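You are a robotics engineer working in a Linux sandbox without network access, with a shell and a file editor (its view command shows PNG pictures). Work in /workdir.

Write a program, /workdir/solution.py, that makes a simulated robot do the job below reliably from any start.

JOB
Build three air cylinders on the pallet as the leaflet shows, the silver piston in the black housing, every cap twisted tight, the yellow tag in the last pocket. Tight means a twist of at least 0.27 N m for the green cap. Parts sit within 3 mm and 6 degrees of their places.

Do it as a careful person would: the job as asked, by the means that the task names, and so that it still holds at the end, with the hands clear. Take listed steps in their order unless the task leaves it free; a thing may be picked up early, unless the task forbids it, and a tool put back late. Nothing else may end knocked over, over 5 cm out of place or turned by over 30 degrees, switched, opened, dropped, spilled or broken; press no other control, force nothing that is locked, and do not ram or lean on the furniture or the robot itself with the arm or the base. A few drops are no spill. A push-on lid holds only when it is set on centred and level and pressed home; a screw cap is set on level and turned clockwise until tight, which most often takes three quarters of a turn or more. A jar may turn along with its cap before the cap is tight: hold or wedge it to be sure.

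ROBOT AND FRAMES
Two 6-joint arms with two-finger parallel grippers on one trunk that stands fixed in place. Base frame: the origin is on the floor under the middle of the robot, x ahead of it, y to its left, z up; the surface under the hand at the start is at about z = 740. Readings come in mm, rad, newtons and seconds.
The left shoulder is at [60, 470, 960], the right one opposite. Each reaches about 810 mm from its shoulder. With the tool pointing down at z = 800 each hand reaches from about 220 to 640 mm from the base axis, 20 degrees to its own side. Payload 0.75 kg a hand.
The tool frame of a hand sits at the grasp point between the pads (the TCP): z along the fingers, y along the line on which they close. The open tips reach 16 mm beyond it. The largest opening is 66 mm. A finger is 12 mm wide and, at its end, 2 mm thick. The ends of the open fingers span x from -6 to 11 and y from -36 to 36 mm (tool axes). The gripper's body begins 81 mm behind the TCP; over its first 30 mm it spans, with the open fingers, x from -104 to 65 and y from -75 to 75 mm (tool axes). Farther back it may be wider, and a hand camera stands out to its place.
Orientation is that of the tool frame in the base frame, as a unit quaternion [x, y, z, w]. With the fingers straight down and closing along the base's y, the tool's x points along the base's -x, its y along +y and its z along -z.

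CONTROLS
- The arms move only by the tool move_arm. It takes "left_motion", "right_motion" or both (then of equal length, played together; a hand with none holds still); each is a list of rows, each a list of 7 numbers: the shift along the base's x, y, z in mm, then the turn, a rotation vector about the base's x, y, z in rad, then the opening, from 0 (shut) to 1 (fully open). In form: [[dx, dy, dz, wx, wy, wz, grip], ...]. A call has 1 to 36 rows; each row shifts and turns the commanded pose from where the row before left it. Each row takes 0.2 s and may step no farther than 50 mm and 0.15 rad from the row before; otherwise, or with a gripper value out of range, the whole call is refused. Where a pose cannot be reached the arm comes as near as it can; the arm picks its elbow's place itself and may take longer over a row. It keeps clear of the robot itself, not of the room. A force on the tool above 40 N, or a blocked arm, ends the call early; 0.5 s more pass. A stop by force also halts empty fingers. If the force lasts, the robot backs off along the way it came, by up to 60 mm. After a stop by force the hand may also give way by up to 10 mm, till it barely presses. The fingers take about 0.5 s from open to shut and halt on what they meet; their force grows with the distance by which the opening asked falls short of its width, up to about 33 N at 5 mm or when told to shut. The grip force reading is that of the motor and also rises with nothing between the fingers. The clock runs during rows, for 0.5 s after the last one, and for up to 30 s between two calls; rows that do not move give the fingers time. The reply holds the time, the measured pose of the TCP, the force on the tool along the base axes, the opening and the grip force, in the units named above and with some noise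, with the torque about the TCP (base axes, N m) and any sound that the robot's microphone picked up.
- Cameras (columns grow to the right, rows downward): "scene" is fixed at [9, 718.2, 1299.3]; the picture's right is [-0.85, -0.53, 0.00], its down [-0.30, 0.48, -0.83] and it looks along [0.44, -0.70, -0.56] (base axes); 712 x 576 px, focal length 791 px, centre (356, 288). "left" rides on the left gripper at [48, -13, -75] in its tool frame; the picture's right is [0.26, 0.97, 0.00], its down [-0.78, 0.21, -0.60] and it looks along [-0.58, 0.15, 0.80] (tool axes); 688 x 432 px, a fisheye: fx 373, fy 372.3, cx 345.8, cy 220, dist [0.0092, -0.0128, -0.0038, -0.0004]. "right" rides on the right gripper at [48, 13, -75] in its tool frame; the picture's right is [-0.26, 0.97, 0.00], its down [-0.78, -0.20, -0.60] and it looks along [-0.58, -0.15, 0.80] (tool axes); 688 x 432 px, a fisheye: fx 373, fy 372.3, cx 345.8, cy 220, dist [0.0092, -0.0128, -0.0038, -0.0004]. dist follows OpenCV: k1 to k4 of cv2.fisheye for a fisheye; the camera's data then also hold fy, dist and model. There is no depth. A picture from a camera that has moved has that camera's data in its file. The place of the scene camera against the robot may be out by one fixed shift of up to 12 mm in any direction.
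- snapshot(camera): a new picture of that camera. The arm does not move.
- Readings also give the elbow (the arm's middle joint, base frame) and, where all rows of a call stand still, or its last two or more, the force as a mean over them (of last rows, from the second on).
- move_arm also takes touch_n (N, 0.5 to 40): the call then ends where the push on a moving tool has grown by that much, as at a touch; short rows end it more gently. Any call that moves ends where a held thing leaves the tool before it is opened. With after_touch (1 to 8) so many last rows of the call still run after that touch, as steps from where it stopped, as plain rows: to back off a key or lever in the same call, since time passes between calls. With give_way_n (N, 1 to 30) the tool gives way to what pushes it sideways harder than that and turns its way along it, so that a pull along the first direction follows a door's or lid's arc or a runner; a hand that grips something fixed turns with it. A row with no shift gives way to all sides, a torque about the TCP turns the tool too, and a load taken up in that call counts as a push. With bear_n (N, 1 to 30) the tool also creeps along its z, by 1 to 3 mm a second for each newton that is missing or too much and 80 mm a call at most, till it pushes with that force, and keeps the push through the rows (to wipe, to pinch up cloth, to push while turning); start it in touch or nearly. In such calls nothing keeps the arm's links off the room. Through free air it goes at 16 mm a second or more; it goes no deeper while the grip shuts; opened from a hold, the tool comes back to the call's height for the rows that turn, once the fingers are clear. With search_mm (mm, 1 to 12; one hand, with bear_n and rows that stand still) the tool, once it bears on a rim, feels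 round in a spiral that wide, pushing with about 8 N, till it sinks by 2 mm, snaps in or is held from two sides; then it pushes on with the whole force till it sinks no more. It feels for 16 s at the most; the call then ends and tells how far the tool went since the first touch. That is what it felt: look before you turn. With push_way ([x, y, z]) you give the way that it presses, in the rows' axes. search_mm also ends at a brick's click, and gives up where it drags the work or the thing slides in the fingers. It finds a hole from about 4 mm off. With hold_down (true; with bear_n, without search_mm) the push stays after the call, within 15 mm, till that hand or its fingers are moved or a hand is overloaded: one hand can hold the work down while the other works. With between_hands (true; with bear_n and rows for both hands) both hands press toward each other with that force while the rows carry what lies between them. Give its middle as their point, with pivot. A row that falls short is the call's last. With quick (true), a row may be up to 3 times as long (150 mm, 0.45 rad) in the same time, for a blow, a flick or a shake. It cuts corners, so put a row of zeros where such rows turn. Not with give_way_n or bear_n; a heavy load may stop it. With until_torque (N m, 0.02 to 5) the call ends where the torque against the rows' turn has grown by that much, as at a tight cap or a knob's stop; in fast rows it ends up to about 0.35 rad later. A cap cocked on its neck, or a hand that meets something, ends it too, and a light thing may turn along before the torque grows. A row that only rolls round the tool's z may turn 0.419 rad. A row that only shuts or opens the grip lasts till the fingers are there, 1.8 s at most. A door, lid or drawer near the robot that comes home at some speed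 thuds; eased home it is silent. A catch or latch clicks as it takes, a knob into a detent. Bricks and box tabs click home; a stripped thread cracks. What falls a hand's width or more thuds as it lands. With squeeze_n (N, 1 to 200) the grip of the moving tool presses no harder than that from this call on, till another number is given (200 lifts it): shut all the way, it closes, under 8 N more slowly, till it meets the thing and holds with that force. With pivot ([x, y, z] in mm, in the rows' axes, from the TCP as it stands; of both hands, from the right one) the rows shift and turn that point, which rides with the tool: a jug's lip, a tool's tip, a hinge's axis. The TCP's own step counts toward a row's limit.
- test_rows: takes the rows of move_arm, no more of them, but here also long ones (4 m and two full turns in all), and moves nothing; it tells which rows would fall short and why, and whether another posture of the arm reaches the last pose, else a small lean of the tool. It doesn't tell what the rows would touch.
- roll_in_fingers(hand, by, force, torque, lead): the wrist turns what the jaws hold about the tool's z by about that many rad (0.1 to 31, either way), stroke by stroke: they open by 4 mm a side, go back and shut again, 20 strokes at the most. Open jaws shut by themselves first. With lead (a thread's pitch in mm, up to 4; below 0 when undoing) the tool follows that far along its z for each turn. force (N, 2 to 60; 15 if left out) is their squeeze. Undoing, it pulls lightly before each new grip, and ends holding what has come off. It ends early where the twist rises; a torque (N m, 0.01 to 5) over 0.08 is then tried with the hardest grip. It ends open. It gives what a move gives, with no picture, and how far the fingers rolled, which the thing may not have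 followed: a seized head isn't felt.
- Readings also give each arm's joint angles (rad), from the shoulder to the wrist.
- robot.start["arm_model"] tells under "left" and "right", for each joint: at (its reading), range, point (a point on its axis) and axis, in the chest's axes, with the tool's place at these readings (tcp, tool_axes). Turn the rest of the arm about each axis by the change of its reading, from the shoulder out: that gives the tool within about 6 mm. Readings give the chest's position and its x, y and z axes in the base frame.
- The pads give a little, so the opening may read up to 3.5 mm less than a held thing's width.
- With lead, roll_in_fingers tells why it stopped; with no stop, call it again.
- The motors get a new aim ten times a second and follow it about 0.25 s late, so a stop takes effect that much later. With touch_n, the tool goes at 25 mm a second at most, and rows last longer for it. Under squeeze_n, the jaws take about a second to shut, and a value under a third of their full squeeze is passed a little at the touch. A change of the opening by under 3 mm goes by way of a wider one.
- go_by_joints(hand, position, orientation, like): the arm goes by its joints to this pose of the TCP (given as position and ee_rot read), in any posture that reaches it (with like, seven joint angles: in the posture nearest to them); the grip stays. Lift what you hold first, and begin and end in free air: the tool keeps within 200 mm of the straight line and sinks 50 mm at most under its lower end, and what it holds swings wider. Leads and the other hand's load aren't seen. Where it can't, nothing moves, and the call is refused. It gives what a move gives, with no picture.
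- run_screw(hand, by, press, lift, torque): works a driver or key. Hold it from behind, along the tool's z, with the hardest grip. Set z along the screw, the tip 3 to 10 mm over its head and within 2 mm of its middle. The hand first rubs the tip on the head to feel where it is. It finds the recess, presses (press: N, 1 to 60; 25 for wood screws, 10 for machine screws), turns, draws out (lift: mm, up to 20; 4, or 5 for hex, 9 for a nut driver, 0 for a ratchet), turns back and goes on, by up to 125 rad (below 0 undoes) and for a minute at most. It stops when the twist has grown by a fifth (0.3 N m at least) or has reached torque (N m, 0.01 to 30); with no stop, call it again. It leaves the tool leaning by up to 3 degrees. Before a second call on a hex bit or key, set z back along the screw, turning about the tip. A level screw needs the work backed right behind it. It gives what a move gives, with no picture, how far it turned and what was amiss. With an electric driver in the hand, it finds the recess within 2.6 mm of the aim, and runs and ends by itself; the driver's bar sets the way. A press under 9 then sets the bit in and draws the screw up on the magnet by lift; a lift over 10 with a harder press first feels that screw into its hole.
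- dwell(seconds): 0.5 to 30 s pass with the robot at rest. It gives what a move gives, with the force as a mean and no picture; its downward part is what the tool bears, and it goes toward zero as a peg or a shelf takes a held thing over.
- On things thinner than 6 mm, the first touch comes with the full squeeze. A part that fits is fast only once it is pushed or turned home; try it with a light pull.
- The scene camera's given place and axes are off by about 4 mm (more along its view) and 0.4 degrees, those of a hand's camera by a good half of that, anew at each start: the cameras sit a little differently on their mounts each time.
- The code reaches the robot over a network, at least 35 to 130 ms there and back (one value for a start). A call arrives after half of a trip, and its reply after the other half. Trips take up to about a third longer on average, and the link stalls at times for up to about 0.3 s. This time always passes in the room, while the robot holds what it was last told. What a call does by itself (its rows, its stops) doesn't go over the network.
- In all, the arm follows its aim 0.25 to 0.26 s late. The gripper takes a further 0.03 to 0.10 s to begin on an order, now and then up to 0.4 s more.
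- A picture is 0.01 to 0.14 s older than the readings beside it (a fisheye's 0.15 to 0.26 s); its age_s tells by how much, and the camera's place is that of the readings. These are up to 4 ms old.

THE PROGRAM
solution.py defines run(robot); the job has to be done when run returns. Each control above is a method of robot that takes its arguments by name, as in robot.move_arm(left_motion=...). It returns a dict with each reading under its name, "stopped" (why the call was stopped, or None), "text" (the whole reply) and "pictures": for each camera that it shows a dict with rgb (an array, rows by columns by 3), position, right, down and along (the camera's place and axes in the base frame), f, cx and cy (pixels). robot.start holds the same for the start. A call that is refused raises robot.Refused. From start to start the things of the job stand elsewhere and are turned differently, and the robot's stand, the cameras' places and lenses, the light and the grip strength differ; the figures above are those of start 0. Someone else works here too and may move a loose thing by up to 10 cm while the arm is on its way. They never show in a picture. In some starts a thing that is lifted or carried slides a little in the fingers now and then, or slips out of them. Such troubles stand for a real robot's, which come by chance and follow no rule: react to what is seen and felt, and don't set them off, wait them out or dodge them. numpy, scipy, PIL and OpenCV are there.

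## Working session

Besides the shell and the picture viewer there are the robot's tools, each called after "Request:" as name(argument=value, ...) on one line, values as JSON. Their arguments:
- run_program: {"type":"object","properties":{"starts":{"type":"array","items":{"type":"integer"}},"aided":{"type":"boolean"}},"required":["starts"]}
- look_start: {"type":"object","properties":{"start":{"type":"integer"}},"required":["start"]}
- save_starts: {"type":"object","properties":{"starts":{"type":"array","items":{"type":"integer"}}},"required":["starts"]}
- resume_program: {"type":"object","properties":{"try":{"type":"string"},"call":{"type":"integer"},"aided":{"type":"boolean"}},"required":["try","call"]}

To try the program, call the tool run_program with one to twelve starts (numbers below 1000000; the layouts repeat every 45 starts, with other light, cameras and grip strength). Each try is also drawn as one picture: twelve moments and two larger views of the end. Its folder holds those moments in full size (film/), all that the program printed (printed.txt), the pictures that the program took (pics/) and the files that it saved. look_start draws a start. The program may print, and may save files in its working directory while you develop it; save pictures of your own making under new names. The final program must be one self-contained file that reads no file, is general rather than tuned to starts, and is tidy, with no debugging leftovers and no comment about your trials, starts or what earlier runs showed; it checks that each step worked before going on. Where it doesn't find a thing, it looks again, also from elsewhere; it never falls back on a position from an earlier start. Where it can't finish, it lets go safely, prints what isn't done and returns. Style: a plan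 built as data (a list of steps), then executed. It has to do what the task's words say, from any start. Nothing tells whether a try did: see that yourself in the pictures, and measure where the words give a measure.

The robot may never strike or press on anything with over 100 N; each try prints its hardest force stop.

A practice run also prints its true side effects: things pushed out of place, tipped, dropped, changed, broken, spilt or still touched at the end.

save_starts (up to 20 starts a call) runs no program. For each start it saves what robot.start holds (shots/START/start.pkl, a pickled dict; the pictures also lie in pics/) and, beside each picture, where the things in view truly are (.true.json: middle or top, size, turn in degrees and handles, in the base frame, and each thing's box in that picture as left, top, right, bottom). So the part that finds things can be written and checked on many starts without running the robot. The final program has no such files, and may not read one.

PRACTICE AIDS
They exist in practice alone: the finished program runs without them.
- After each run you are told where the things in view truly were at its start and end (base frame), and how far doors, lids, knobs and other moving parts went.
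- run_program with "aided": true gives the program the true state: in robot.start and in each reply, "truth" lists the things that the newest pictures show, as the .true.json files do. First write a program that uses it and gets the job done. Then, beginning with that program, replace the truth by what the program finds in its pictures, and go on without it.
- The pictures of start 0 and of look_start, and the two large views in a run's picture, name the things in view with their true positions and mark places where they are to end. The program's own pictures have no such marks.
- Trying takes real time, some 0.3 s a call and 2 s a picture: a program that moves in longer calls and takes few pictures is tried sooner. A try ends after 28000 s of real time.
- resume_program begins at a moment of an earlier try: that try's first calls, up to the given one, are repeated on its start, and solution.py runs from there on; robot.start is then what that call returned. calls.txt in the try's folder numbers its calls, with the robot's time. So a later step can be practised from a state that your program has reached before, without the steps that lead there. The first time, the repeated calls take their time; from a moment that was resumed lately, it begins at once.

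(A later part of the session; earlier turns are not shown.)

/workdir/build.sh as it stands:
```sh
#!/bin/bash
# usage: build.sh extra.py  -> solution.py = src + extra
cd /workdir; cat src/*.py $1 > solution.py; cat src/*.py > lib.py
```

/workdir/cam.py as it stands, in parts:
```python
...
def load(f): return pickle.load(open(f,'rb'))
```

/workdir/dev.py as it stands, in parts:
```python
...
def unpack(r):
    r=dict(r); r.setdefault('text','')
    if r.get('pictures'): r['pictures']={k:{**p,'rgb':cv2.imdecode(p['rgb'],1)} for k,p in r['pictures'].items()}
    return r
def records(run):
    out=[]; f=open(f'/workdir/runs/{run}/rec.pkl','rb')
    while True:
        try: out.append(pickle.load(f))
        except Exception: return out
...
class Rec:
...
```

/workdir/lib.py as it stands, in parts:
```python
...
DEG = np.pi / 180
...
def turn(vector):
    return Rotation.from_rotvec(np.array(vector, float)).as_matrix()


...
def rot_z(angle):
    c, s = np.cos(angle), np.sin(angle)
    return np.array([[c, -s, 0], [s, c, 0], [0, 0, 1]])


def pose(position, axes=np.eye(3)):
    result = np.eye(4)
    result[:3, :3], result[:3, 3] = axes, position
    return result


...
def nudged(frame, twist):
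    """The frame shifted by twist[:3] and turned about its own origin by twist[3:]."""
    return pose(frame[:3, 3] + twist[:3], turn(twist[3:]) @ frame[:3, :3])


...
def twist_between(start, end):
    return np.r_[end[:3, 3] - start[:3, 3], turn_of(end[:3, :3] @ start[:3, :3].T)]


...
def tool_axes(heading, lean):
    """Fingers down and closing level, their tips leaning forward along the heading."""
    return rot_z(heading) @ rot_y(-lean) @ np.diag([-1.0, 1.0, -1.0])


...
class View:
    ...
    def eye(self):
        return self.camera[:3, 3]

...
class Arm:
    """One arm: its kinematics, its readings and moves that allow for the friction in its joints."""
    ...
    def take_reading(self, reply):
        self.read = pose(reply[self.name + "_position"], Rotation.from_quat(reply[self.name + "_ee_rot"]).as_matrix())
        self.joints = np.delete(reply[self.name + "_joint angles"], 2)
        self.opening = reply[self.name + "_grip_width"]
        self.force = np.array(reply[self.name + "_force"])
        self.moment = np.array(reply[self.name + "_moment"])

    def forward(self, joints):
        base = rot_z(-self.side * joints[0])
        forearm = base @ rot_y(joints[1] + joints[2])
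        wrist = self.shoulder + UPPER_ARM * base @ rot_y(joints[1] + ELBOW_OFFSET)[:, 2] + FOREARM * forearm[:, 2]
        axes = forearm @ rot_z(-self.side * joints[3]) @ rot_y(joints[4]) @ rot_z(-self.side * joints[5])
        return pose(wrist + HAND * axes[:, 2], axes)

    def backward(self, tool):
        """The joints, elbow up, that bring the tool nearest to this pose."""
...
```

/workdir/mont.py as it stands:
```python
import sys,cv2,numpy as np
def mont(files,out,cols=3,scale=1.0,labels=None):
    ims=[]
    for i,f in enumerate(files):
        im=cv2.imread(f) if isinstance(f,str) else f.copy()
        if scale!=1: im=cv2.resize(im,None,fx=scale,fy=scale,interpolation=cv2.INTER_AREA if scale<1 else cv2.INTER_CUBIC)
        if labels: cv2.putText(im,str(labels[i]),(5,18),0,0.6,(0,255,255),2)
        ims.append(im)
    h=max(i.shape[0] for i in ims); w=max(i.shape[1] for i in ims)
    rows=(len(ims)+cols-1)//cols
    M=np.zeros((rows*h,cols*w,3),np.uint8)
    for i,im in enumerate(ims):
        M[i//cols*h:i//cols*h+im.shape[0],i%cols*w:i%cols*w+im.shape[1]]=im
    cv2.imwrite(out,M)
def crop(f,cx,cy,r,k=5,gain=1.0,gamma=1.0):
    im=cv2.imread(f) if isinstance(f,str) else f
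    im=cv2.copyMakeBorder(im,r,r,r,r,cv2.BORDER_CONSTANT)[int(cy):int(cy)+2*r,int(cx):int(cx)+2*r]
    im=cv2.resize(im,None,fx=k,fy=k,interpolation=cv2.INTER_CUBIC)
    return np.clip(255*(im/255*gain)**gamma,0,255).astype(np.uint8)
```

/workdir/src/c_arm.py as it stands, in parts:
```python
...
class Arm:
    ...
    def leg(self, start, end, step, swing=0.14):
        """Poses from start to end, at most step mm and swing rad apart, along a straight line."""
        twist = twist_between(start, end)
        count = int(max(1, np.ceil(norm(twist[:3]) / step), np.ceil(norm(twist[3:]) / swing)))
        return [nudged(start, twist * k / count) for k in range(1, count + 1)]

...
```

```bash
cd /workdir && cat > an11.py <<'E'
from lib import *
import dev,sys
recs=dev.records(sys.argv[1]); name=sys.argv[2]
class Rb: start=dev.unpack(recs[0][2])
a=Arm(Rb,name); cmd=a.read.copy(); pj=a.backward(a.read)
def jac(a,j):
    f=a.forward(j); return np.stack([twist_between(f,a.forward(j+1e-6*e))/1e-6 for e in np.eye(6)],1)
def f(v): return ' '.join('%6.2f'%x for x in v)
D=[]
print({k:v for k,v in recs[1][2].items() if k.startswith(name)})
for i,(n,k,r) in enumerate(recs):
    if n=='move_arm' and name+'_motion' in k:
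        for row in k[name+'_motion']: cmd=nudged(cmd,np.array(row[:6]))
        a.take_reading(r); j=a.backward(a.read)
        tau=-jac(a,j).T@np.r_[a.force/1000,a.moment]
        D.append((cmd.copy(),j,tau,j-pj,i)); pj=j
from scipy.optimize import least_squares
D=[d for d in D if d[4]<86]
def lead(p): return np.array([a.backward(pose(c[:3,3]+p[:3],c[:3,:3]@turn(p[3:6])))-j for c,j,t,dj,i in D])
T=np.array([d[2] for d in D])
def res(p): return ((lead(p)-T/p[6:12])*1000).ravel()
s=least_squares(res,np.r_[np.zeros(6),80,80,80,10,10,10],loss='soft_l1',x_scale=np.r_[1,1,1,.01,.01,.01,10,10,10,1,1,1])
print(s.x,res(s.x).reshape(-1,6).std(0))
L=lead(s.x)
for d,l in zip(D,L): print('%3d'%d[4],'dj',f(d[3]*1000/10),'| lead',f(l*1000),'| tau/kp',f(d[2]/s.x[6:]*1000))
E
python3 an11.py 007_start11 left
```

```text
{'left_position': [282.9, 329.6, 1000.3], 'left_ee_rot': [0.279, 0.96, -0.004, 0.003], 'left_force': [5.9, -4.7, 2.5], 'left_moment': [0.11, 0.03, 0.01], 'left_grip_width': 65.9, 'left_finger_force': 0.0, 'left_joint angles': [0.559, -0.298, 0.0, 2.084, 0.007, 1.347, -0.009], 'left_elbow': [33.3, 488.7, 1264.5], "left joints allow a turn about the tool's z of": [2.967, -2.967]}
[-1.31e+00  2.85e+00 -6.40e-01  9.06e-03  1.21e-03  3.22e-04  8.97e+02  1.84e+02  4.74e+02  6.64e+01  1.88e+08  1.88e+02] [ 2.   10.56  7.53  4.07  5.4   3.48]
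  1 dj  -3.58 -35.09  41.90   0.51  -9.22 -59.87 | lead  -6.46 -13.74  22.70  -0.76 -11.69 -10.30 | tau/kp  -0.23   1.47   5.55  -1.51   0.00  -0.05
 13 dj  35.88  88.70 -87.38  -0.33 -17.17   0.84 | lead  -0.47  -4.83   3.18  -3.22  -2.94  -3.66 | tau/kp   0.30  -4.70  -6.84  -0.03  -0.00  -0.13
 16 dj  12.06   4.72   9.71 -20.94 -17.58  76.50 | lead  -2.94  -5.92  19.21   3.89 -11.23  -2.21 | tau/kp   0.32  11.66   3.71   1.80   0.00  -0.42
 18 dj -19.17   7.99 -13.23  27.03  17.51 -132.18 | lead   4.40  -1.95  -2.82 -10.14   2.14   3.75 | tau/kp  -0.48  -6.52  -7.82   1.15  -0.00   0.27
 20 dj   0.06  -0.96  -4.56  -0.17   6.73   0.33 | lead   3.06 -41.30   7.75  -9.88  -1.75   4.46 | tau/kp   0.40 -12.56  -1.60   2.77   0.00   0.03
 21 dj  22.94   2.39  19.07  -8.67 -33.83  57.92 | lead  -3.19  10.17  -3.63  -2.50  -0.99  -3.33 | tau/kp  -0.32  10.04   2.84  -0.94   0.00  -0.06
 23 dj  -1.37   6.08  -0.02   1.98  -5.03  -2.43 | lead  -0.47  11.84 -17.22   1.17   0.27  -0.77 | tau/kp  -0.36   0.78  -4.00  -0.25  -0.00   0.17
 24 dj   0.26   2.79  -1.15   0.22  -2.73   0.86 | lead   1.07   8.36 -18.22   2.88   3.30  -2.12 | tau/kp  -0.12  -0.81  -5.92   1.19  -0.00   0.30
 25 dj  -0.01   0.01  -0.64   0.20   0.80  -0.57 | lead   1.35 -18.17 -14.16   2.94   3.59  -3.47 | tau/kp  -0.23 -11.74  -1.60   1.15   0.00   0.32
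 26 dj  -0.03  -0.10   0.39   0.10  -1.01  -0.36 | lead   1.92 -22.08  -1.78   1.43   5.64  -0.67 | tau/kp   0.08  -3.53   4.67   1.11   0.00   0.19
 28 dj   0.05  -0.12   0.52  -0.07  -0.13  -0.18 | lead   1.43 -20.85  -7.00   2.17   6.97   1.14 | tau/kp   0.18  11.45   7.28   0.24   0.00  -0.16
 30 dj  -0.09  -2.12  -1.48   0.18   4.23  -0.10 | lead   2.14 -29.30 -10.57  -3.22   3.28   9.19 | tau/kp   0.58 -16.99  -3.15   2.14   0.00   0.09
 31 dj   0.07 -10.01  -3.17  -0.22  12.28   1.26 | lead   1.93 -23.77 -17.20  -5.36   5.22   2.29 | tau/kp   0.01 -17.24  -2.98  -1.16   0.00  -0.13
 34 dj -27.71  10.12 -11.94  -0.28   1.71  -0.24 | lead   0.81   4.48  -1.09  -2.58   2.95   0.75 | tau/kp  -0.03  13.02   3.52  -1.08   0.00  -0.11
 36 dj   0.02   1.55   1.30   0.35  -2.10  -0.06 | lead  -1.17   3.34  -0.99   0.96   1.34  -2.65 | tau/kp  -0.11   9.16   1.43   1.05  -0.00   0.38
 37 dj  -0.05   0.18  -0.30  -0.48   0.52  -0.53 | lead  -2.75  -1.76  -9.58  -2.04   4.41  -1.24 | tau/kp   0.08  -5.46  -6.80  -2.26  -0.00  -0.49
 40 dj  -0.15   0.61   0.00   0.26  -1.13  -0.01 | lead  -2.67   1.44   4.73   3.08  -1.35   6.25 | tau/kp   0.24  10.07   2.52   2.75   0.00   0.44
 41 dj  -0.12  -0.06   0.51   0.38  -0.15   0.14 | lead  -1.43 -15.08   2.78   0.20   0.14   6.68 | tau/kp  -0.23   2.78   4.72   0.38   0.00   0.27
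 42 dj   0.12  -0.10  -0.41  -0.20   0.78   0.67 | lead   1.32 -20.02  -3.03  -5.65   0.56   0.19 | tau/kp  -0.03 -13.92  -5.61  -0.93  -0.00  -0.10
 43 dj   0.00   0.02  -0.11   0.00   0.09  -0.00 | lead   1.32 -17.24  -0.46  -5.67  -4.80   0.22 | tau/kp   0.18  -5.10  -0.57  -0.66   0.00  -0.09
 44 dj   0.01  -0.01   0.05   0.04  -0.50  -0.08 | lead   1.19 -14.12   0.48  -6.10  -4.24   1.08 | tau/kp  -0.47  -1.47  -0.05  -3.34  -0.00  -0.20
 45 dj  -0.03  -0.01  -0.06   0.06  -0.37  -0.25 | lead   1.50 -10.93   2.39  -6.76  -4.97   3.59 | tau/kp   0.04  -0.26   0.09  -0.63  -0.00  -0.24
 46 dj  -0.02  -0.08   0.17   0.04  -0.54  -0.05 | lead   1.74  -7.11   1.96  -7.20  -3.93   4.08 | tau/kp  -0.02   4.28   2.06  -0.99   0.00  -0.16
 47 dj   0.00   0.06  -0.02   0.04  -0.49  -0.02 | lead   1.72  -4.62   3.39  -7.58  -3.40   4.27 | tau/kp  -0.64   0.06   0.35  -3.33   0.00  -0.07
 50 dj   0.08   0.09  -0.15  -0.80   0.10   0.66 | lead   0.90  -5.56   4.90   0.45  -4.38  -2.31 | tau/kp   0.17  -0.57  -2.03  -1.04  -0.00  -0.26
 51 dj   0.03  -4.16  -3.96  -0.27   8.02   0.10 | lead  -1.37 -34.08  -5.68   3.64   7.70  -1.96 | tau/kp  -0.42 -15.51  -1.83  -2.83   0.00  -0.04
 54 dj  -0.08  -3.66  -7.69   0.39  11.01  -0.30 | lead  -1.47 -36.62   2.08   0.08  -4.31   0.27 | tau/kp   0.03 -14.41  -2.01   1.82   0.00   0.17
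 55 dj   5.18 -44.33  98.62   1.34 -54.04  -1.52 | lead  -0.68   8.90  15.57  -3.32 -16.24   3.27 | tau/kp  -0.45   7.96   2.92  -1.40   0.00   0.07
 57 dj  -0.02   8.36   2.04  -0.62  -8.88  -0.11 | lead  -3.93  13.69  10.57  -3.78 -16.66   8.97 | tau/kp  -0.04   7.28   2.82  -1.70   0.00  -0.42
 58 dj   0.02   3.79   0.14  -0.17  -4.38   1.24 | lead  -4.41  12.06  -3.93   6.17  -7.41   0.61 | tau/kp  -0.54   2.91  -2.76   0.01  -0.00   0.54
 59 dj  -0.12   0.08  -0.59   0.66   0.61  -0.93 | lead  -3.82  -4.34  -1.93   2.47  -3.89   1.36 | tau/kp  -0.57  -5.63  -0.11  -0.43   0.00   0.29
 60 dj  -0.02  -0.52   1.02  -0.42   0.03   0.34 | lead   0.31 -10.65   3.90  -1.48  -0.69   5.12 | tau/kp   0.23  -3.40   4.94  -0.48   0.00  -0.27
 62 dj   0.05  -0.18   0.16  -0.75   0.19   0.49 | lead  -0.14  -8.83   2.31   6.03  -2.62   0.22 | tau/kp  -0.15   6.65   5.15  -1.82   0.00  -0.33
 64 dj   0.05  -4.16  -1.05   0.57   4.87  -0.43 | lead  -0.38 -11.28  -7.14   7.64  -4.89  -1.87 | tau/kp   0.10 -15.31  -3.33   1.28  -0.00   0.17
 65 dj  -0.36 -12.79  -4.03   0.50  16.47  -0.52 | lead  -1.20 -12.68  -6.73   1.61  -3.60   2.93 | tau/kp  -0.47 -12.84  -3.40  -0.77  -0.00   0.19
 67 dj  -4.75  53.68 -84.84  -0.84  32.47   1.32 | lead  -1.62   7.58  -7.37   0.58   3.95   0.04 | tau/kp   0.19  14.73   3.54   2.80   0.00   0.27
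 69 dj  -0.05   1.69  -0.30   0.66  -1.64  -0.42 | lead  -2.32   4.69 -11.97   1.02   2.66  -2.71 | tau/kp   0.04   1.92  -0.94   1.07  -0.00   0.06
 70 dj   0.00  -0.01  -1.39  -0.01   1.23  -0.81 | lead  -0.94 -26.83  -3.29  -6.83  -1.44   2.59 | tau/kp   0.17 -15.04  -3.73  -0.16  -0.00  -0.20
 73 dj  -0.06  -0.05   0.05  -0.80  -1.05   0.85 | lead   0.65 -30.00  15.78  -3.81  -8.04   1.12 | tau/kp   0.47   1.23   5.90   0.46   0.00  -0.24
 74 dj   0.06  -0.62   2.85   0.08  -1.59  -0.34 | lead   1.10 -26.83  -0.72   3.47   3.85  -2.49 | tau/kp   0.32   0.31   8.16   2.55   0.00   0.18
 75 dj   0.08  -0.04  -0.27   0.45   0.78   0.05 | lead   0.51  -0.20 -13.65   1.25   7.44  -0.92 | tau/kp   0.13  -5.94  -6.31  -0.66  -0.00  -0.26
 76 dj   0.09   0.06  -0.16  -0.02   0.09   0.10 | lead  -0.42   2.06 -10.47   1.46   1.99  -1.95 | tau/kp   0.12   1.90  -2.41  -1.22  -0.00  -0.25
 77 dj  -0.04  -0.07   0.17   0.14  -0.36  -0.10 | lead  -0.02   5.69 -10.61   0.10   1.10  -0.94 | tau/kp   0.32   1.10  -3.28   0.09  -0.00  -0.31
 78 dj   0.08   0.30  -0.21  -0.20  -0.46   0.17 | lead  -0.85   5.61  -6.99   2.11   1.25  -2.70 | tau/kp  -0.05   4.36  -1.22  -1.20  -0.00  -0.25
 79 dj  -0.05  -0.01   0.15   0.27  -0.67  -0.18 | lead  -0.31   8.65  -7.07  -0.56   3.50  -0.94 | tau/kp   0.27   8.26   2.18  -0.54   0.00  -0.30
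 80 dj   0.04   0.82  -0.32  -0.26   0.02   0.16 | lead  -0.72   3.43  -2.45   2.09  -1.10  -2.58 | tau/kp  -0.03   3.52  -1.25  -1.20  -0.00  -0.17
 81 dj  -0.05   0.06   0.17   0.14  -0.49  -0.12 | lead  -0.18   5.85  -2.79   0.70  -0.59  -1.40 | tau/kp   0.49   7.64  -1.16   0.75  -0.00  -0.09
 82 dj   0.05   0.12  -0.14  -0.08  -0.16  -0.10 | lead  -0.67   7.71  -0.13   1.52  -3.34  -0.42 | tau/kp   0.17  11.58  -1.91  -0.41  -0.00   0.10
 83 dj   0.03   0.07  -0.11   0.04  -0.43  -0.07 | lead  -0.92  10.13   2.14   1.12  -3.41   0.28 | tau/kp   0.77  14.96   1.80   1.41  -0.00  -0.12
```

```bash
cd /workdir && ls v runs/004_start0/pics | head -80; python3 -c "
from mont import *
p='runs/007_start11/pics/'
ims=[crop(p+'056_right.png',410,300,130,3,1.0,0.6),crop(p+'097_right.png',410,300,130,3,1.0,0.6)]
mont(ims,'v/a.png',2)
"
```

```text
runs/004_start0/pics:
000_left.json
000_left.png
000_right.json
000_right.png
000_scene.json
000_scene.png
003_left.json
003_left.png
006_left.json
006_left.png
008_left.json
008_left.png
010_left.json
010_left.png
012_left.json
012_left.png
015_left.json
015_left.png
017_left.json
017_left.png
019_left.json
019_left.png
021_left.json
021_left.png
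024_left.json
024_left.png
026_left.json
026_left.png
028_left.json
028_left.png
030_left.json
030_left.png
031_scene.json
031_scene.png

v:
a.png
b.png
c.png
```

View /workdir/runs/007_start11/film.png

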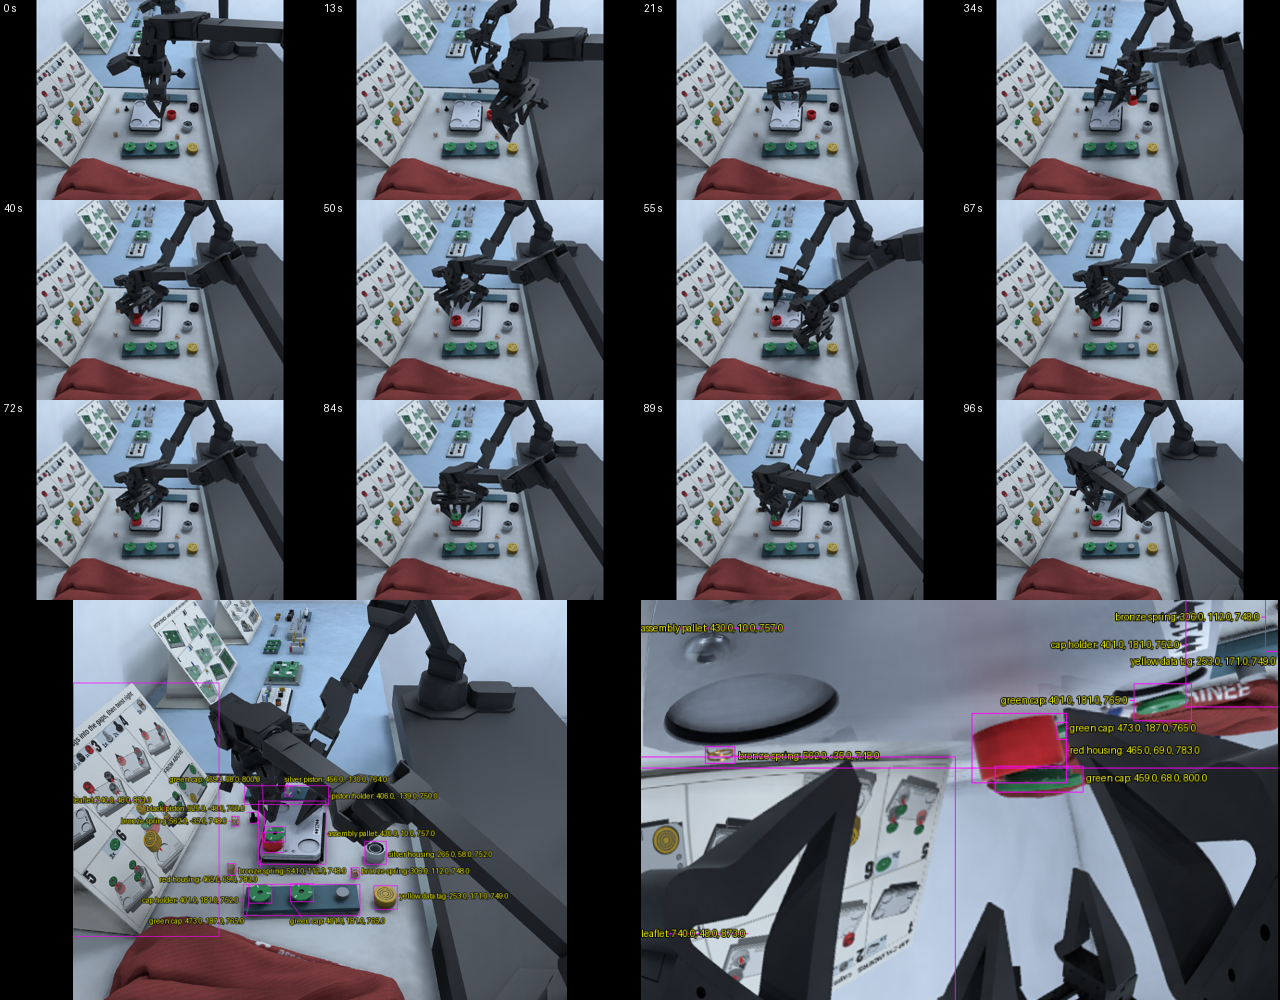

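```bash
cd /workdir && cp exp.py exp7.py && cat > exp.py <<'E'
import sys; sys.path.insert(0,'/workdir')
import dev; from dev import log
import pickle
def run(robot):
    robot=dev.Rec(robot,None); A=[Arm(robot,'left'),Arm(robot,'right')]; D=[]
    def send(qs,tag):
        # qs: list of joint vectors (mirrored for both arms)
        m={}
        for a in A:
            rows=[]
            for q in qs:
                c=a.forward(q); rows.append([*map(float,twist_between(a.command,c)),1.0]); a.command=c
            m[a.name+'_motion']=rows
        r=robot.move_arm(**m)
        for a in A: a.take_reading(r)
        D.append((tag,qs[-1],[a.joints for a in A],[a.read for a in A],[a.force for a in A],r['stopped']))
    def ramp(a,b,n): return [a+(b-a)*k/n for k in range(1,n+1)]
    def at(r,lean):
        a=A[0]; p=a.shoulder*[1,1,0]+rot_z(-25*DEG)@[r,0,880]; return a.backward(pose(p,tool_axes(-25*DEG,lean*DEG)))
    q=at(380,0); m={}
    for a in A:
        a.send(a.leg(a.command,a.forward(q),40))
    for r,lean in((330,0),(420,0),(500,0),(570,0),(570,25)):
        t=at(r,lean); send(ramp(q,t,7),'go'); q=t
        for n in(2,5,12):
            for s in(1,-1):
                v=np.array([1,1,-1,1,-1,1])*s*0.05
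                send(ramp(q,t-v,2)+[t-v]+ramp(t-v,t,n),('app',r,lean,n,s)); 
        if r==500:
            v=np.array([1,1,-1,1,-1,1])*0.05
            for d in(0,0,0.001,0.002,0.003,-0.002):
                send(ramp(q,t-v,2)+[t-v]+ramp(t-v,t+d,5),('rep',d)); q=t+d
            for sgn in(1,-1):
                for k in range(9):
                    q=q+sgn*np.array([1,0,0,1,-1,1])*0.002; send([q],('small',sgn))
            for k in range(6):
                send(ramp(q,q+np.array([0,1,-1,0,0,0])*0.004,2),('big',1)); q=q+np.array([0,1,-1,0,0,0])*0.004
    pickle.dump(D,open('D.pkl','wb'))
E
./build.sh exp.py
```

```text
(no output)
```

Request:
run_program(starts=[11,56,0])

```text
start 11: the program ran to its end; ended at 119 s after 67 calls; force stops 0; side effects: none; picture: runs/008_start11/film.png
truly, at the start (base frame, mm): assembly pallet middle [430.0, 10.0, 757.0], turned -90.0 degrees; red housing middle [329.0, -8.0, 752.0], turned 13.0 degrees; black piston middle [387.0, -200.0, 750.0], turned 124.0 degrees; bronze spring middle [541.0, 112.0, 748.0], turned 105.0 degrees; black housing middle [229.0, -65.0, 752.0], turned -88.0 degrees; silver piston middle [456.0, -130.0, 764.0], turned 48.0 degrees; bronze spring middle [562.0, -35.0, 748.0], turned 103.0 degrees; silver housing middle [265.0, 58.0, 752.0], turned -74.0 degrees; black piston middle [525.0, -48.0, 750.0], turned -96.0 degrees; bronze spring middle [306.0, 112.0, 748.0], turned 174.0 degrees; yellow data tag middle [253.0, 171.0, 749.0], turned -92.0 degrees; green cap middle [329.0, 176.0, 765.0], turned -86.0 degrees; green cap middle [401.0, 181.0, 765.0], turned -86.0 degrees; green cap middle [473.0, 187.0, 765.0], turned -86.0 degrees; cap holder middle [401.0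, 181.0, 752.0], turned -86.0 degrees; red t-shirt middle [483.0, 368.0, 764.0]
truly, at the end (base frame, mm): assembly pallet middle [430.0, 10.0, 757.0], turned -90.0 degrees; red housing middle [329.0, -8.0, 752.0], turned 13.0 degrees; black piston middle [387.0, -200.0, 750.0], turned 124.0 degrees; bronze spring middle [541.0, 112.0, 748.0], turned 105.0 degrees; black housing middle [229.0, -65.0, 752.0], turned -88.0 degrees; silver piston middle [456.0, -130.0, 764.0], turned 48.0 degrees; bronze spring middle [562.0, -35.0, 748.0], turned 103.0 degrees; silver housing middle [265.0, 58.0, 752.0], turned -74.0 degrees; black piston middle [525.0, -48.0, 750.0], turned -96.0 degrees; bronze spring middle [306.0, 112.0, 748.0], turned 174.0 degrees; yellow data tag middle [253.0, 171.0, 749.0], turned -92.0 degrees; green cap middle [329.0, 176.0, 765.0], turned -86.0 degrees; green cap middle [401.0, 181.0, 765.0], turned -86.0 degrees; green cap middle [473.0, 187.0, 765.0], turned -86.0 degrees; red t-shirt middle [483.0, 368.0, 764.0]; cap holder middle [401.0, 181.0, 752.0], turned -86.0 degrees

start 56: the program ran to its end; ended at 122 s after 67 calls; force stops 0; side effects: none; picture: runs/008_start56/film.png
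truly, at the start (base frame, mm): assembly pallet middle [430.0, 10.0, 757.0], turned -90.0 degrees; red housing middle [329.0, -8.0, 752.0], turned 13.0 degrees; black piston middle [387.0, -200.0, 750.0], turned 124.0 degrees; bronze spring middle [541.0, 112.0, 748.0], turned 105.0 degrees; black housing middle [229.0, -64.0, 752.0], turned -88.0 degrees; silver piston middle [456.0, -130.0, 764.0], turned 48.0 degrees; bronze spring middle [562.0, -35.0, 748.0], turned 103.0 degrees; silver housing middle [265.0, 58.0, 752.0], turned -74.0 degrees; black piston middle [525.0, -48.0, 750.0], turned -96.0 degrees; bronze spring middle [306.0, 112.0, 748.0], turned 174.0 degrees; yellow data tag middle [253.0, 171.0, 749.0], turned -92.0 degrees; green cap middle [329.0, 176.0, 765.0], turned -86.0 degrees; green cap middle [401.0, 181.0, 765.0], turned -86.0 degrees; green cap middle [473.0, 187.0, 765.0], turned -86.0 degrees; piston holder middle [406.0, -139.0, 750.0], turned -92.0 degrees; cap holder middle [401.0, 181.0, 752.0], turned -86.0 degrees
truly, at the end (base frame, mm): assembly pallet middle [430.0, 10.0, 757.0], turned -90.0 degrees; red housing middle [329.0, -8.0, 752.0], turned 13.0 degrees; black piston middle [387.0, -200.0, 750.0], turned 124.0 degrees; bronze spring middle [541.0, 112.0, 748.0], turned 105.0 degrees; black housing middle [229.0, -64.0, 752.0], turned -88.0 degrees; silver piston middle [456.0, -130.0, 764.0], turned 48.0 degrees; bronze spring middle [562.0, -35.0, 748.0], turned 103.0 degrees; silver housing middle [265.0, 58.0, 752.0], turned -74.0 degrees; black piston middle [525.0, -48.0, 750.0], turned -96.0 degrees; bronze spring middle [306.0, 112.0, 748.0], turned 174.0 degrees; yellow data tag middle [253.0, 171.0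, 749.0], turned -92.0 degrees; green cap middle [329.0, 176.0, 765.0], turned -86.0 degrees; green cap middle [401.0, 181.0, 765.0], turned -86.0 degrees; green cap middle [473.0, 187.0, 765.0], turned -86.0 degrees; red t-shirt middle [483.0, 368.0, 764.0]; cap holder middle [401.0, 181.0, 752.0], turned -86.0 degrees

start 0: the program ran to its end; ended at 122 s after 67 calls; force stops 0; side effects: none; picture: runs/008_start0/film.png
truly, at the start (base frame, mm): assembly pallet middle [409.0, 147.0, 757.0], turned -174.0 degrees; red housing middle [250.0, 102.0, 752.0], turned -1.0 degrees; black piston middle [398.0, -125.0, 744.0], turned -157.0 degrees; bronze spring middle [274.0, -1.0, 748.0], turned 20.0 degrees; black housing middle [208.0, 31.0, 752.0], turned -128.0 degrees; silver piston middle [364.0, -82.0, 764.0], turned -18.0 degrees; bronze spring middle [276.0, 161.0, 748.0], turned 18.0 degrees; silver housing middle [481.0, 17.0, 752.0], turned -8.0 degrees; black piston middle [245.0, 205.0, 750.0], turned -169.0 degrees; bronze spring middle [334.0, 22.0, 748.0], turned -30.0 degrees; yellow data tag middle [235.0, 280.0, 749.0], turned -121.0 degrees; green cap middle [353.0, 301.0, 765.0], turned -98.0 degrees; green cap middle [424.0, 290.0, 765.0], turned -98.0 degrees; green cap middle [496.0, 280.0, 765.0], turned -98.0 degrees; piston holder middle [310.0, -60.0, 750.0], turned -91.0 degrees; cap holder middle [424.0, 290.0, 752.0], turned -98.0 degrees
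truly, at the end (base frame, mm): assembly pallet middle [409.0, 147.0, 757.0], turned -174.0 degrees; red housing middle [250.0, 102.0, 752.0], turned -1.0 degrees; black piston middle [398.0, -125.0, 744.0], turned -157.0 degrees; bronze spring middle [274.0, -1.0, 748.0], turned 20.0 degrees; black housing middle [208.0, 31.0, 752.0], turned -128.0 degrees; silver piston middle [364.0, -82.0, 764.0], turned -18.0 degrees; bronze spring middle [276.0, 161.0, 748.0], turned 18.0 degrees; silver housing middle [481.0, 17.0, 752.0], turned -8.0 degrees; black piston middle [245.0, 205.0, 750.0], turned -169.0 degrees; bronze spring middle [334.0, 22.0, 748.0], turned -30.0 degrees; yellow data tag middle [235.0, 280.0, 749.0], turned -121.0 degrees; green cap middle [353.0, 301.0, 765.0], turned -98.0 degrees; green cap middle [424.0, 290.0, 765.0], turned -98.0 degrees; green cap middle [496.0, 280.0, 765.0], turned -98.0 degrees; leaflet middle [651.0, 115.0, 873.0], turned -91.0 degrees; cap holder middle [424.0, 290.0, 752.0], turned -98.0 degrees
```

```bash
cd /workdir && cat > an12.py <<'E'
from lib import *
import dev,sys,pickle
def f(v): return ' '.join('%6.1f'%x for x in v)
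for run in ['008_start11','008_start56','008_start0']:
    D=pickle.load(open(f'runs/{run}/D.pkl','rb'))
    for k in(0,1):
        print(run,k)
        app={t[0][1:]:t[1]-t[2][k] for t in D if t[0][0]=='app'}
        for r,l in((330,0),(420,0),(500,0),(570,0),(570,25)):
            print(r,l,' | '.join(f((app[r,l,n,1]-app[r,l,n,-1])*500) for n in(2,5,12)),'|| mid',f((app[r,l,5,1]+app[r,l,5,-1])*500))
D=pickle.load(open('runs/008_start11/D.pkl','rb')); pj=None
for t in D:
    if t[0][0] in('rep','small','big'): print(t[0],f((t[1]-t[2][0])*1000),'|',f((t[1]-t[2][1])*1000),'||',f((t[2][0]-pj[0])*1000),'|',f((t[2][1]-pj[1])*1000))
    pj=t[2]
E
python3 an12.py
```

```text
008_start11 0
330 0    0.0    9.0   -4.0    5.0   -6.0    1.0 |    2.0    8.5   -6.0    3.5   -3.0    2.5 |    1.5    9.5   -7.5    2.5   -0.5   -2.0 || mid    3.3    1.3   -4.9  -12.5   -5.3    9.5
420 0   -1.0   12.5   -7.0    4.0   -2.5    2.5 |    0.0   10.5   -2.5    5.0   -7.0    0.0 |    1.5   10.5   -3.5    2.5   -3.5    1.0 || mid    7.3   -2.5  -10.4  -14.0    4.5   10.0
500 0   -2.0   16.5   -9.0    5.5   -2.5   -1.0 |    1.0   13.0   -3.5    3.5   -6.0    2.0 |    2.0   17.0  -10.5    5.5   -2.5    2.0 || mid    6.3   -8.1  -16.1  -13.5    8.3    7.0
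570 0   -3.5   18.5   -8.0    4.5   -1.0    0.5 |   -1.0   19.0   -9.5    3.5   -3.0    5.5 |    1.0   14.0   -1.0    5.5   -2.5    0.0 || mid    4.3  -12.6  -17.6   -8.5    9.2    3.5
570 25    0.0   15.5   -8.0    0.5   -4.0    9.5 |    0.0   16.0   -8.0    2.5   -3.5    1.5 |    2.0   15.5   -7.0    3.0   -0.5    3.5 || mid    5.3  -11.9  -14.8  -23.5    9.4   22.5
008_start11 1
330 0   -2.0    8.5   -7.0    6.0   -4.0   -2.5 |    4.5   10.5  -10.0    3.5   -3.5    4.5 |    1.0    8.0   -5.0    0.5   -6.0    3.5 || mid    7.8   11.3   -9.9  -17.5  -11.8   18.5
420 0    0.0   13.0   -7.5    2.5   -3.5    1.0 |    1.5   10.5   -7.0    5.5   -4.5    1.0 |    3.5    9.5   -4.0    2.0   -7.0    5.5 || mid    6.8    4.5  -12.9  -15.5   -3.0   15.0
500 0    0.0   15.5  -12.0    4.0   -1.0    1.0 |    4.5   16.5  -11.5    3.5   -2.0    4.5 |    1.5   12.5   -4.0    5.5   -8.0   -1.0 || mid    9.8   -2.6  -13.1  -19.5   -2.7   11.5
570 0   -2.5   18.0   -9.5    1.5   -5.0    2.0 |    0.0   17.0  -10.5    6.0   -2.5    1.0 |    2.5   10.5    4.5    2.5   -9.5    2.5 || mid    5.3   -6.6  -20.6  -15.0    2.7    4.0
570 25   -1.5   15.5  -10.5    6.0   -6.0    0.0 |    0.5   14.0   -6.5    2.5   -2.0    3.5 |    2.5   14.0   -6.5    6.0   -9.0    0.0 || mid    7.8   -4.9  -16.3  -30.5    0.9   29.5
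008_start56 0
330 0    2.0   12.0   -8.5    3.5   -4.0    2.0 |    3.0    8.0   -6.0    2.5   -1.5    3.5 |    1.5    8.5   -3.5    5.0   -7.0    0.5 || mid    4.3    4.8   -9.2  -11.5   -2.5   10.5
420 0   -1.5   12.0   -8.5    4.5    1.0    0.0 |    1.0   13.0   -5.5    5.5   -6.0    0.0 |    0.5   11.0   -3.5    6.0   -8.5   -1.0 || mid    6.3   -0.2   -8.7  -10.5   -3.0   12.0
500 0   -0.5   17.0   -8.0    3.5   -7.0    2.5 |    2.0   14.5   -5.0    2.5   -7.0    3.0 |    2.0   14.5   -7.0    7.0   -6.0    1.0 || mid    5.3   -4.0  -16.9  -11.5   10.0   13.0
570 0   -2.0   17.5   -6.0    4.5   -8.5    3.0 |    0.0   20.5  -13.0    2.5    1.0    5.0 |    2.0   18.5   -8.0    3.5   -2.5    4.5 || mid    3.3  -16.8   -0.9   -7.5   -4.2    5.0
570 25   -2.5   15.5   -8.0    3.0   -2.5   -1.0 |    2.0   19.0  -10.5    2.5   -1.0    1.5 |    1.0   16.5   -8.0    2.5   -0.5    1.0 || mid    5.3   -9.2  -12.7  -18.5    2.6   17.5
008_start56 1
330 0    2.5   11.5   -9.0    5.0   -4.0   -1.0 |    5.5    9.5   -7.0    3.0   -6.0    4.5 |    2.5    8.5   -9.0    2.5   -1.0    4.5 || mid    8.8    6.3   -3.2  -20.0  -12.0   18.5
420 0    0.0   12.5   -5.5    4.5   -7.0    2.0 |   -1.0   15.0  -11.5    9.5   -3.0   -4.5 |    3.0   12.0   -5.5    5.0   -6.0    3.0 || mid    9.3   -0.2   -2.7  -16.5  -10.0   16.5
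500 0   -1.0   12.5   -4.5    5.5   -7.0    2.0 |    0.5   14.5   -8.0    4.5   -7.0    3.0 |    3.5   13.0   -6.0    1.0   -5.5    3.0 || mid    7.8   -4.0   -8.9  -16.5   -2.0   13.0
570 0    0.0   17.5   -8.0    2.5   -5.5    1.0 |    2.5   13.0   -4.5    2.0   -6.0    6.0 |    3.5   14.0   -1.0    0.0   -2.5    4.5 || mid    5.8  -13.3   -0.4  -14.0   -9.2    6.0
570 25   -1.5   14.0   -6.5    7.0   -8.0   -1.5 |    2.5   15.5  -10.5    1.0   -1.5    5.5 |    2.0   14.0   -6.5    6.0   -5.0   -1.5 || mid    5.8   -7.7   -2.7  -27.0   -8.9   24.5
008_start0 0
330 0    2.0   13.0  -10.5    3.5   -3.5    2.0 |    2.5    9.0   -4.5    2.5   -4.5    3.5 |    3.5    8.5   -3.5    4.5   -7.0    1.5 || mid    2.8    3.4  -12.9   -7.5    2.2    6.5
420 0    1.0   14.0   -9.5    3.5   -1.5    3.5 |    1.0   14.0   -9.5    3.5   -3.5    2.0 |    3.5   11.5   -7.0    2.5   -4.0    6.0 || mid    4.3   -6.5  -10.0   -6.5    2.1    7.0
500 0    0.0   13.5   -5.5    3.5   -4.0    4.0 |    1.0   12.0   -1.5    3.0   -6.0   -1.0 |    3.0   13.0   -4.5    5.5   -5.0    1.5 || mid    4.3   -8.8  -15.7   -6.0    9.5    4.0
570 0    0.0   14.5   -6.0    4.0   -3.5   -1.0 |    0.0   13.0   -1.0    3.0   -3.0    0.5 |    0.5   13.0    1.0    2.5   -8.0    1.0 || mid    3.3   -6.4  -25.3   -6.0   15.4    2.5
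570 25    0.0   15.0   -7.0    4.5   -3.5    4.5 |    0.5   13.0   -5.0    5.0   -6.0    3.0 |    1.0   13.0   -1.0    4.5   -7.0   -1.0 || mid    0.8   -7.5  -18.4   -7.0   10.1    6.0
008_start0 1
330 0    1.0   13.0   -9.5    5.5   -2.0    0.0 |    2.5   12.0   -8.5    1.5    0.0    4.5 |    4.0    8.0   -4.5    2.0   -6.0    1.5 || mid    9.8   12.4    0.1  -22.5  -23.3   23.5
420 0    0.0   16.0   -6.5    7.0   -8.0    2.0 |    0.0   13.0   -6.0    5.0   -4.5   -1.0 |    3.5   12.0   -4.0    1.5   -5.0    5.5 || mid    7.3    2.5   -4.5  -21.0  -12.9   15.0
500 0   -1.5   14.0   -1.5    2.5   -8.0    2.0 |    0.0   17.5   -9.5    7.0   -2.5   -1.5 |    3.5   15.5   -5.5    3.5   -4.5    3.0 || mid    8.3   -5.3   -5.7  -21.0   -8.0   15.5
570 0   -2.0   14.0    1.0    2.0   -9.5    3.5 |    2.5   17.0    0.0    3.0   -7.0    2.5 |    1.5   16.0   -1.5    3.5   -2.0    1.0 || mid    5.8   -6.4   -7.3  -20.0   -6.6    7.5
570 25    0.0   15.5   -5.5    6.5   -8.0    0.5 |    1.5   16.5   -7.0    3.5   -4.5    1.0 |    0.5   15.0   -2.5    7.0   -3.5    0.0 || mid    8.8   -4.0   -4.4  -38.5  -11.4   36.0
('rep', 0)    5.3    6.9  -19.6   -9.0    0.3   12.0 |    7.3   11.9  -24.6  -12.0    0.3   12.0 ||   -4.0  -32.0   16.0   -5.0   11.0   -9.0 |    0.0  -28.0   17.0  -11.0    6.0    2.0
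('rep', 0)    7.3    6.9  -24.6  -10.0    6.3   16.0 |   10.3   11.9  -24.6  -10.0   -0.7   17.0 ||   -2.0    0.0    5.0    1.0   -6.0   -4.0 |   -3.0    0.0    0.0   -2.0    1.0   -5.0
('rep', 0.001)    8.3    5.9  -18.6   -8.0    0.3    8.0 |    9.3   10.9  -21.6  -18.0   -1.7   11.0 ||    0.0    2.0   -5.0   -1.0    7.0    9.0 |    2.0    2.0   -2.0    9.0    2.0    7.0
('rep', 0.002)    5.3    6.9  -17.6   -7.0   -0.7   11.0 |    9.3   10.9  -19.6  -12.0  -11.7   18.0 ||    4.0    0.0    0.0    0.0    2.0   -2.0 |    1.0    1.0   -1.0   -5.0   11.0   -6.0
('rep', 0.003)    6.3    7.9  -23.6   -7.0    5.3   10.0 |   10.3    9.9  -18.6  -13.0   -8.7   15.0 ||    0.0    0.0    7.0    1.0   -5.0    2.0 |    0.0    2.0    0.0    2.0   -2.0    4.0
('rep', -0.002)    8.3    2.9  -16.6  -11.0   -1.7   12.0 |    6.3    9.9  -23.6  -14.0   -2.7    8.0 ||   -7.0    0.0  -12.0   -1.0    2.0   -7.0 |   -1.0   -5.0    0.0   -4.0  -11.0    2.0
('small', 1)    8.3    0.9  -12.6  -10.0    7.3   12.0 |    8.3    9.9  -21.6  -16.0   -1.7   12.0 ||    2.0    2.0   -4.0    1.0  -11.0    2.0 |    0.0    0.0   -2.0    4.0   -3.0   -2.0
('small', 1)    7.3    0.9  -12.6   -8.0    5.3   12.0 |   10.3    7.9  -19.6  -14.0   -3.7   14.0 ||    3.0    0.0    0.0    0.0    0.0    2.0 |    0.0    2.0   -2.0    0.0    0.0    0.0
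('small', 1)    7.3    0.9  -12.6   -6.0    3.3   13.0 |   12.3    7.9  -19.6  -15.0    3.3   16.0 ||    2.0    0.0    0.0    0.0    0.0    1.0 |    0.0    0.0    0.0    3.0   -9.0    0.0
('small', 1)    9.3    0.9  -12.6  -10.0    1.3    9.0 |   11.3    7.9  -19.6  -13.0    1.3   15.0 ||    0.0    0.0    0.0    6.0    0.0    6.0 |    3.0    0.0    0.0    0.0    0.0    3.0
('small', 1)    8.3    0.9  -12.6   -8.0   -0.7    8.0 |    8.3    7.9  -19.6  -11.0   -0.7   15.0 ||    3.0    0.0    0.0    0.0    0.0    3.0 |    5.0    0.0    0.0    0.0    0.0    2.0
('small', 1)    8.3    0.9  -12.6   -9.0   -2.7    8.0 |   10.3    7.9  -17.6  -16.0   -2.7   12.0 ||    2.0    0.0    0.0    3.0    0.0    2.0 |    0.0    0.0   -2.0    7.0    0.0    5.0
('small', 1)   10.3    0.9  -12.6   -7.0    7.3   10.0 |   12.3    6.9  -17.6  -14.0   -4.7   14.0 ||    0.0    0.0    0.0    0.0  -12.0    0.0 |    0.0    1.0    0.0    0.0    0.0    0.0
('small', 1)    7.3    0.9  -12.6   -7.0    5.3    9.0 |   12.3    6.9  -17.6  -16.0    0.3   16.0 ||    5.0    0.0    0.0    2.0    0.0    3.0 |    2.0    0.0    0.0    4.0   -7.0    0.0
('small', 1)    7.3    0.9  -12.6   -5.0    3.3    9.0 |   10.3    6.9  -17.6  -14.0    0.3   14.0 ||    2.0    0.0    0.0    0.0    0.0    2.0 |    4.0    0.0    0.0    0.0   -2.0    4.0
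('small', -1)    5.3    0.9  -12.6   -7.0    7.3    7.0 |    8.3    6.9  -17.6  -16.0    2.3   12.0 ||    0.0    0.0    0.0    0.0   -2.0    0.0 |    0.0    0.0    0.0    0.0    0.0    0.0
('small', -1)    3.3    0.9  -12.6   -9.0    9.3    5.0 |    6.3    6.9  -17.6  -18.0    5.3   10.0 ||    0.0    0.0    0.0    0.0    0.0    0.0 |    0.0    0.0    0.0    0.0   -1.0    0.0
('small', -1)    4.3    0.9  -14.6  -11.0   13.3    5.0 |    6.3    6.9  -17.6  -20.0    7.3   10.0 ||   -3.0    0.0    2.0    0.0   -2.0   -2.0 |   -2.0    0.0    0.0    0.0    0.0   -2.0
('small', -1)    8.3    0.9  -14.6  -13.0    9.3    6.0 |    6.3    6.9  -17.6  -22.0    9.3   10.0 ||   -6.0    0.0    0.0    0.0    6.0   -3.0 |   -2.0    0.0    0.0    0.0    0.0   -2.0
('small', -1)    7.3    0.9  -14.6  -15.0   11.3    8.0 |    4.3    6.9  -19.6  -18.0   11.3    9.0 ||   -1.0    0.0    0.0    0.0    0.0   -4.0 |    0.0    0.0    2.0   -6.0    0.0   -1.0
('small', -1)    5.3    0.9  -14.6  -13.0   13.3    7.0 |    4.3    6.9  -19.6  -20.0   13.3    7.0 ||    0.0    0.0    0.0   -4.0    0.0   -1.0 |   -2.0    0.0    0.0    0.0    0.0    0.0
('small', -1)    3.3    0.9  -14.6  -14.0   14.3    5.0 |    5.3    6.9  -19.6  -21.0    3.3    7.0 ||    0.0    0.0    0.0   -1.0    1.0    0.0 |   -3.0    0.0    0.0   -1.0   12.0   -2.0
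('small', -1)    3.3   -0.1  -14.6  -14.0   16.3    3.0 |    5.3    6.9  -19.6  -23.0    5.3    7.0 ||   -2.0    1.0    0.0   -2.0    0.0    0.0 |   -2.0    0.0    0.0    0.0    0.0   -2.0
('small', -1)    3.3   -0.1  -16.6  -14.0    7.3    1.0 |    5.3    6.9  -19.6  -19.0    5.3   12.0 ||   -2.0    0.0    2.0   -2.0   11.0    0.0 |   -2.0    0.0    0.0   -6.0    2.0   -7.0
('big', 1)    5.3    3.9  -16.6  -14.0    5.3    1.0 |    5.3   10.9  -23.6  -19.0    2.3   12.0 ||   -2.0    0.0   -4.0    0.0    2.0    0.0 |    0.0    0.0    0.0    0.0    3.0    0.0
('big', 1)    5.3    5.9  -18.6  -14.0    4.3    1.0 |    5.3   10.9  -22.6  -19.0    2.3   12.0 ||    0.0    2.0   -2.0    0.0    1.0    0.0 |    0.0    4.0   -5.0    0.0    0.0    0.0
('big', 1)    5.3    2.9  -14.6  -14.0    2.3    1.0 |    5.3    9.9  -22.6  -19.0    2.3   12.0 ||    0.0    7.0   -8.0    0.0    2.0    0.0 |    0.0    5.0   -4.0    0.0    0.0    0.0
('big', 1)    5.3    1.9  -13.6  -14.0    2.3    1.0 |    5.3    9.9  -25.6  -19.0    2.3   12.0 ||    0.0    5.0   -5.0    0.0    0.0    0.0 |    0.0    4.0   -1.0    0.0    0.0    0.0
('big', 1)    5.3    3.9  -13.6  -14.0    2.3    1.0 |    5.3   10.9  -20.6  -19.0    2.3   12.0 ||    0.0    2.0   -4.0    0.0    0.0    0.0 |    0.0    3.0   -9.0    0.0    0.0    0.0
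('big', 1)    5.3    5.9  -17.6  -14.0    2.3    1.0 |    5.3    9.9  -21.6  -19.0    2.3   12.0 ||    0.0    2.0    0.0    0.0    0.0    0.0 |    0.0    5.0   -3.0    0.0    0.0    0.0
```

```bash
cd /workdir && python3 - <<'E'
s=open('exp.py').read()
i=s.index("    for r,lean in((330,0)")
s=s[:i]+'''    t=at(520,12); send(ramp(q,t,7),'go'); q=t; rng=np.random.default_rng(1)
    m=np.array([0,0,0,0.65,1,0])
    shapes={'s14':[-14,-14,0],'s18':[-18,-18,0],'s24':[-24,-24,0],'s35':[-35,-35,0],'n18':[-18,0],'n24':[-24,0],'n35':[-35,0],
            'r24':[-24,-24,-12,0],'d30':[-30,20,-14,9,-5,0],'e30':[-30,-30,14,0],'f':[-24,-24,6,0]}
    for name,sh in shapes.items():
        for k in range(8):
            d=rng.uniform(-3,3,6)*m; send([t+(d+m*x)/1000 for x in sh],(name,))
    pickle.dump(D,open('D.pkl','wb'))
'''
open('exp.py','w').write(s)
E
./build.sh exp.py
```

```text
(no output)
```

Request:
run_program(starts=[11,0])

```text
start 11: the program ran to its end; ended at 114 s after 91 calls; force stops 0; side effects: none; picture: runs/009_start11/film.png
truly, at the start (base frame, mm): assembly pallet middle [430.0, 10.0, 757.0], turned -90.0 degrees; red housing middle [329.0, -8.0, 752.0], turned 13.0 degrees; black piston middle [387.0, -200.0, 750.0], turned 124.0 degrees; bronze spring middle [541.0, 112.0, 748.0], turned 105.0 degrees; black housing middle [229.0, -65.0, 752.0], turned -88.0 degrees; silver piston middle [456.0, -130.0, 764.0], turned 48.0 degrees; bronze spring middle [562.0, -35.0, 748.0], turned 103.0 degrees; silver housing middle [265.0, 58.0, 752.0], turned -74.0 degrees; black piston middle [525.0, -48.0, 750.0], turned -96.0 degrees; bronze spring middle [306.0, 112.0, 748.0], turned 174.0 degrees; yellow data tag middle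 [253.0, 171.0, 749.0], turned -92.0 degrees; green cap middle [329.0, 176.0, 765.0], turned -86.0 degrees; green cap middle [401.0, 181.0, 765.0], turned -86.0 degrees; green cap middle [473.0, 187.0, 765.0], turned -86.0 degrees; cap holder middle [401.0, 181.0, 752.0], turned -86.0 degrees; red t-shirt middle [483.0, 368.0, 764.0]
truly, at the end (base frame, mm): assembly pallet middle [430.0, 10.0, 757.0], turned -90.0 degrees; red housing middle [329.0, -8.0, 752.0], turned 13.0 degrees; black piston middle [387.0, -200.0, 750.0], turned 124.0 degrees; bronze spring middle [541.0, 112.0, 748.0], turned 105.0 degrees; black housing middle [229.0, -65.0, 752.0], turned -88.0 degrees; silver piston middle [456.0, -130.0, 764.0], turned 48.0 degrees; silver housing middle [265.0, 58.0, 752.0], turned -74.0 degrees; black piston middle [525.0, -48.0, 750.0], turned -96.0 degrees; bronze spring middle [306.0, 112.0, 748.0], turned 174.0 degrees; yellow data tag middle [253.0, 171.0, 749.0], turned -92.0 degrees; green cap middle [329.0, 176.0, 765.0], turned -86.0 degrees; green cap middle [401.0, 181.0, 765.0], turned -86.0 degrees; green cap middle [473.0, 187.0, 765.0], turned -86.0 degrees; red t-shirt middle [483.0, 368.0, 764.0]; cap holder middle [401.0, 181.0, 752.0], turned -86.0 degrees; piston holder middle [406.0, -139.0, 750.0], turned -92.0 degrees

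start 0: the program ran to its end; ended at 116 s after 91 calls; force stops 0; side effects: none; picture: runs/009_start0/film.png
truly, at the start (base frame, mm): assembly pallet middle [409.0, 147.0, 757.0], turned -174.0 degrees; red housing middle [250.0, 102.0, 752.0], turned -1.0 degrees; black piston middle [398.0, -125.0, 744.0], turned -157.0 degrees; bronze spring middle [274.0, -1.0, 748.0], turned 20.0 degrees; black housing middle [208.0, 31.0, 752.0], turned -128.0 degrees; silver piston middle [364.0, -82.0, 764.0], turned -18.0 degrees; bronze spring middle [276.0, 161.0, 748.0], turned 18.0 degrees; silver housing middle [481.0, 17.0, 752.0], turned -8.0 degrees; black piston middle [245.0, 205.0, 750.0], turned -169.0 degrees; bronze spring middle [334.0, 22.0, 748.0], turned -30.0 degrees; yellow data tag middle [235.0, 280.0, 749.0], turned -121.0 degrees; green cap middle [353.0, 301.0, 765.0], turned -98.0 degrees; green cap middle [424.0, 290.0, 765.0], turned -98.0 degrees; green cap middle [496.0, 280.0, 765.0], turned -98.0 degrees; piston holder middle [310.0, -60.0, 750.0], turned -91.0 degrees; cap holder middle [424.0, 290.0, 752.0], turned -98.0 degrees
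truly, at the end (base frame, mm): assembly pallet middle [409.0, 147.0, 757.0], turned -174.0 degrees; red housing middle [250.0, 102.0, 752.0], turned -1.0 degrees; black piston middle [398.0, -125.0, 744.0], turned -157.0 degrees; bronze spring middle [274.0, -1.0, 748.0], turned 20.0 degrees; black housing middle [208.0, 31.0, 752.0], turned -128.0 degrees; silver piston middle [364.0, -82.0, 764.0], turned -18.0 degrees; bronze spring middle [276.0, 161.0, 748.0], turned 18.0 degrees; silver housing middle [481.0, 17.0, 752.0], turned -8.0 degrees; black piston middle [245.0, 205.0, 750.0], turned -169.0 degrees; bronze spring middle [334.0, 22.0, 748.0], turned -30.0 degrees; yellow data tag middle [235.0, 280.0, 749.0], turned -121.0 degrees; green cap middle [353.0, 301.0, 765.0], turned -98.0 degrees; green cap middle [424.0, 290.0, 765.0], turned -98.0 degrees; green cap middle [496.0, 280.0, 765.0], turned -98.0 degrees; cap holder middle [424.0, 290.0, 752.0], turned -98.0 degrees; leaflet middle [644.0, 110.0, 873.0], turned -90.0 degrees
```

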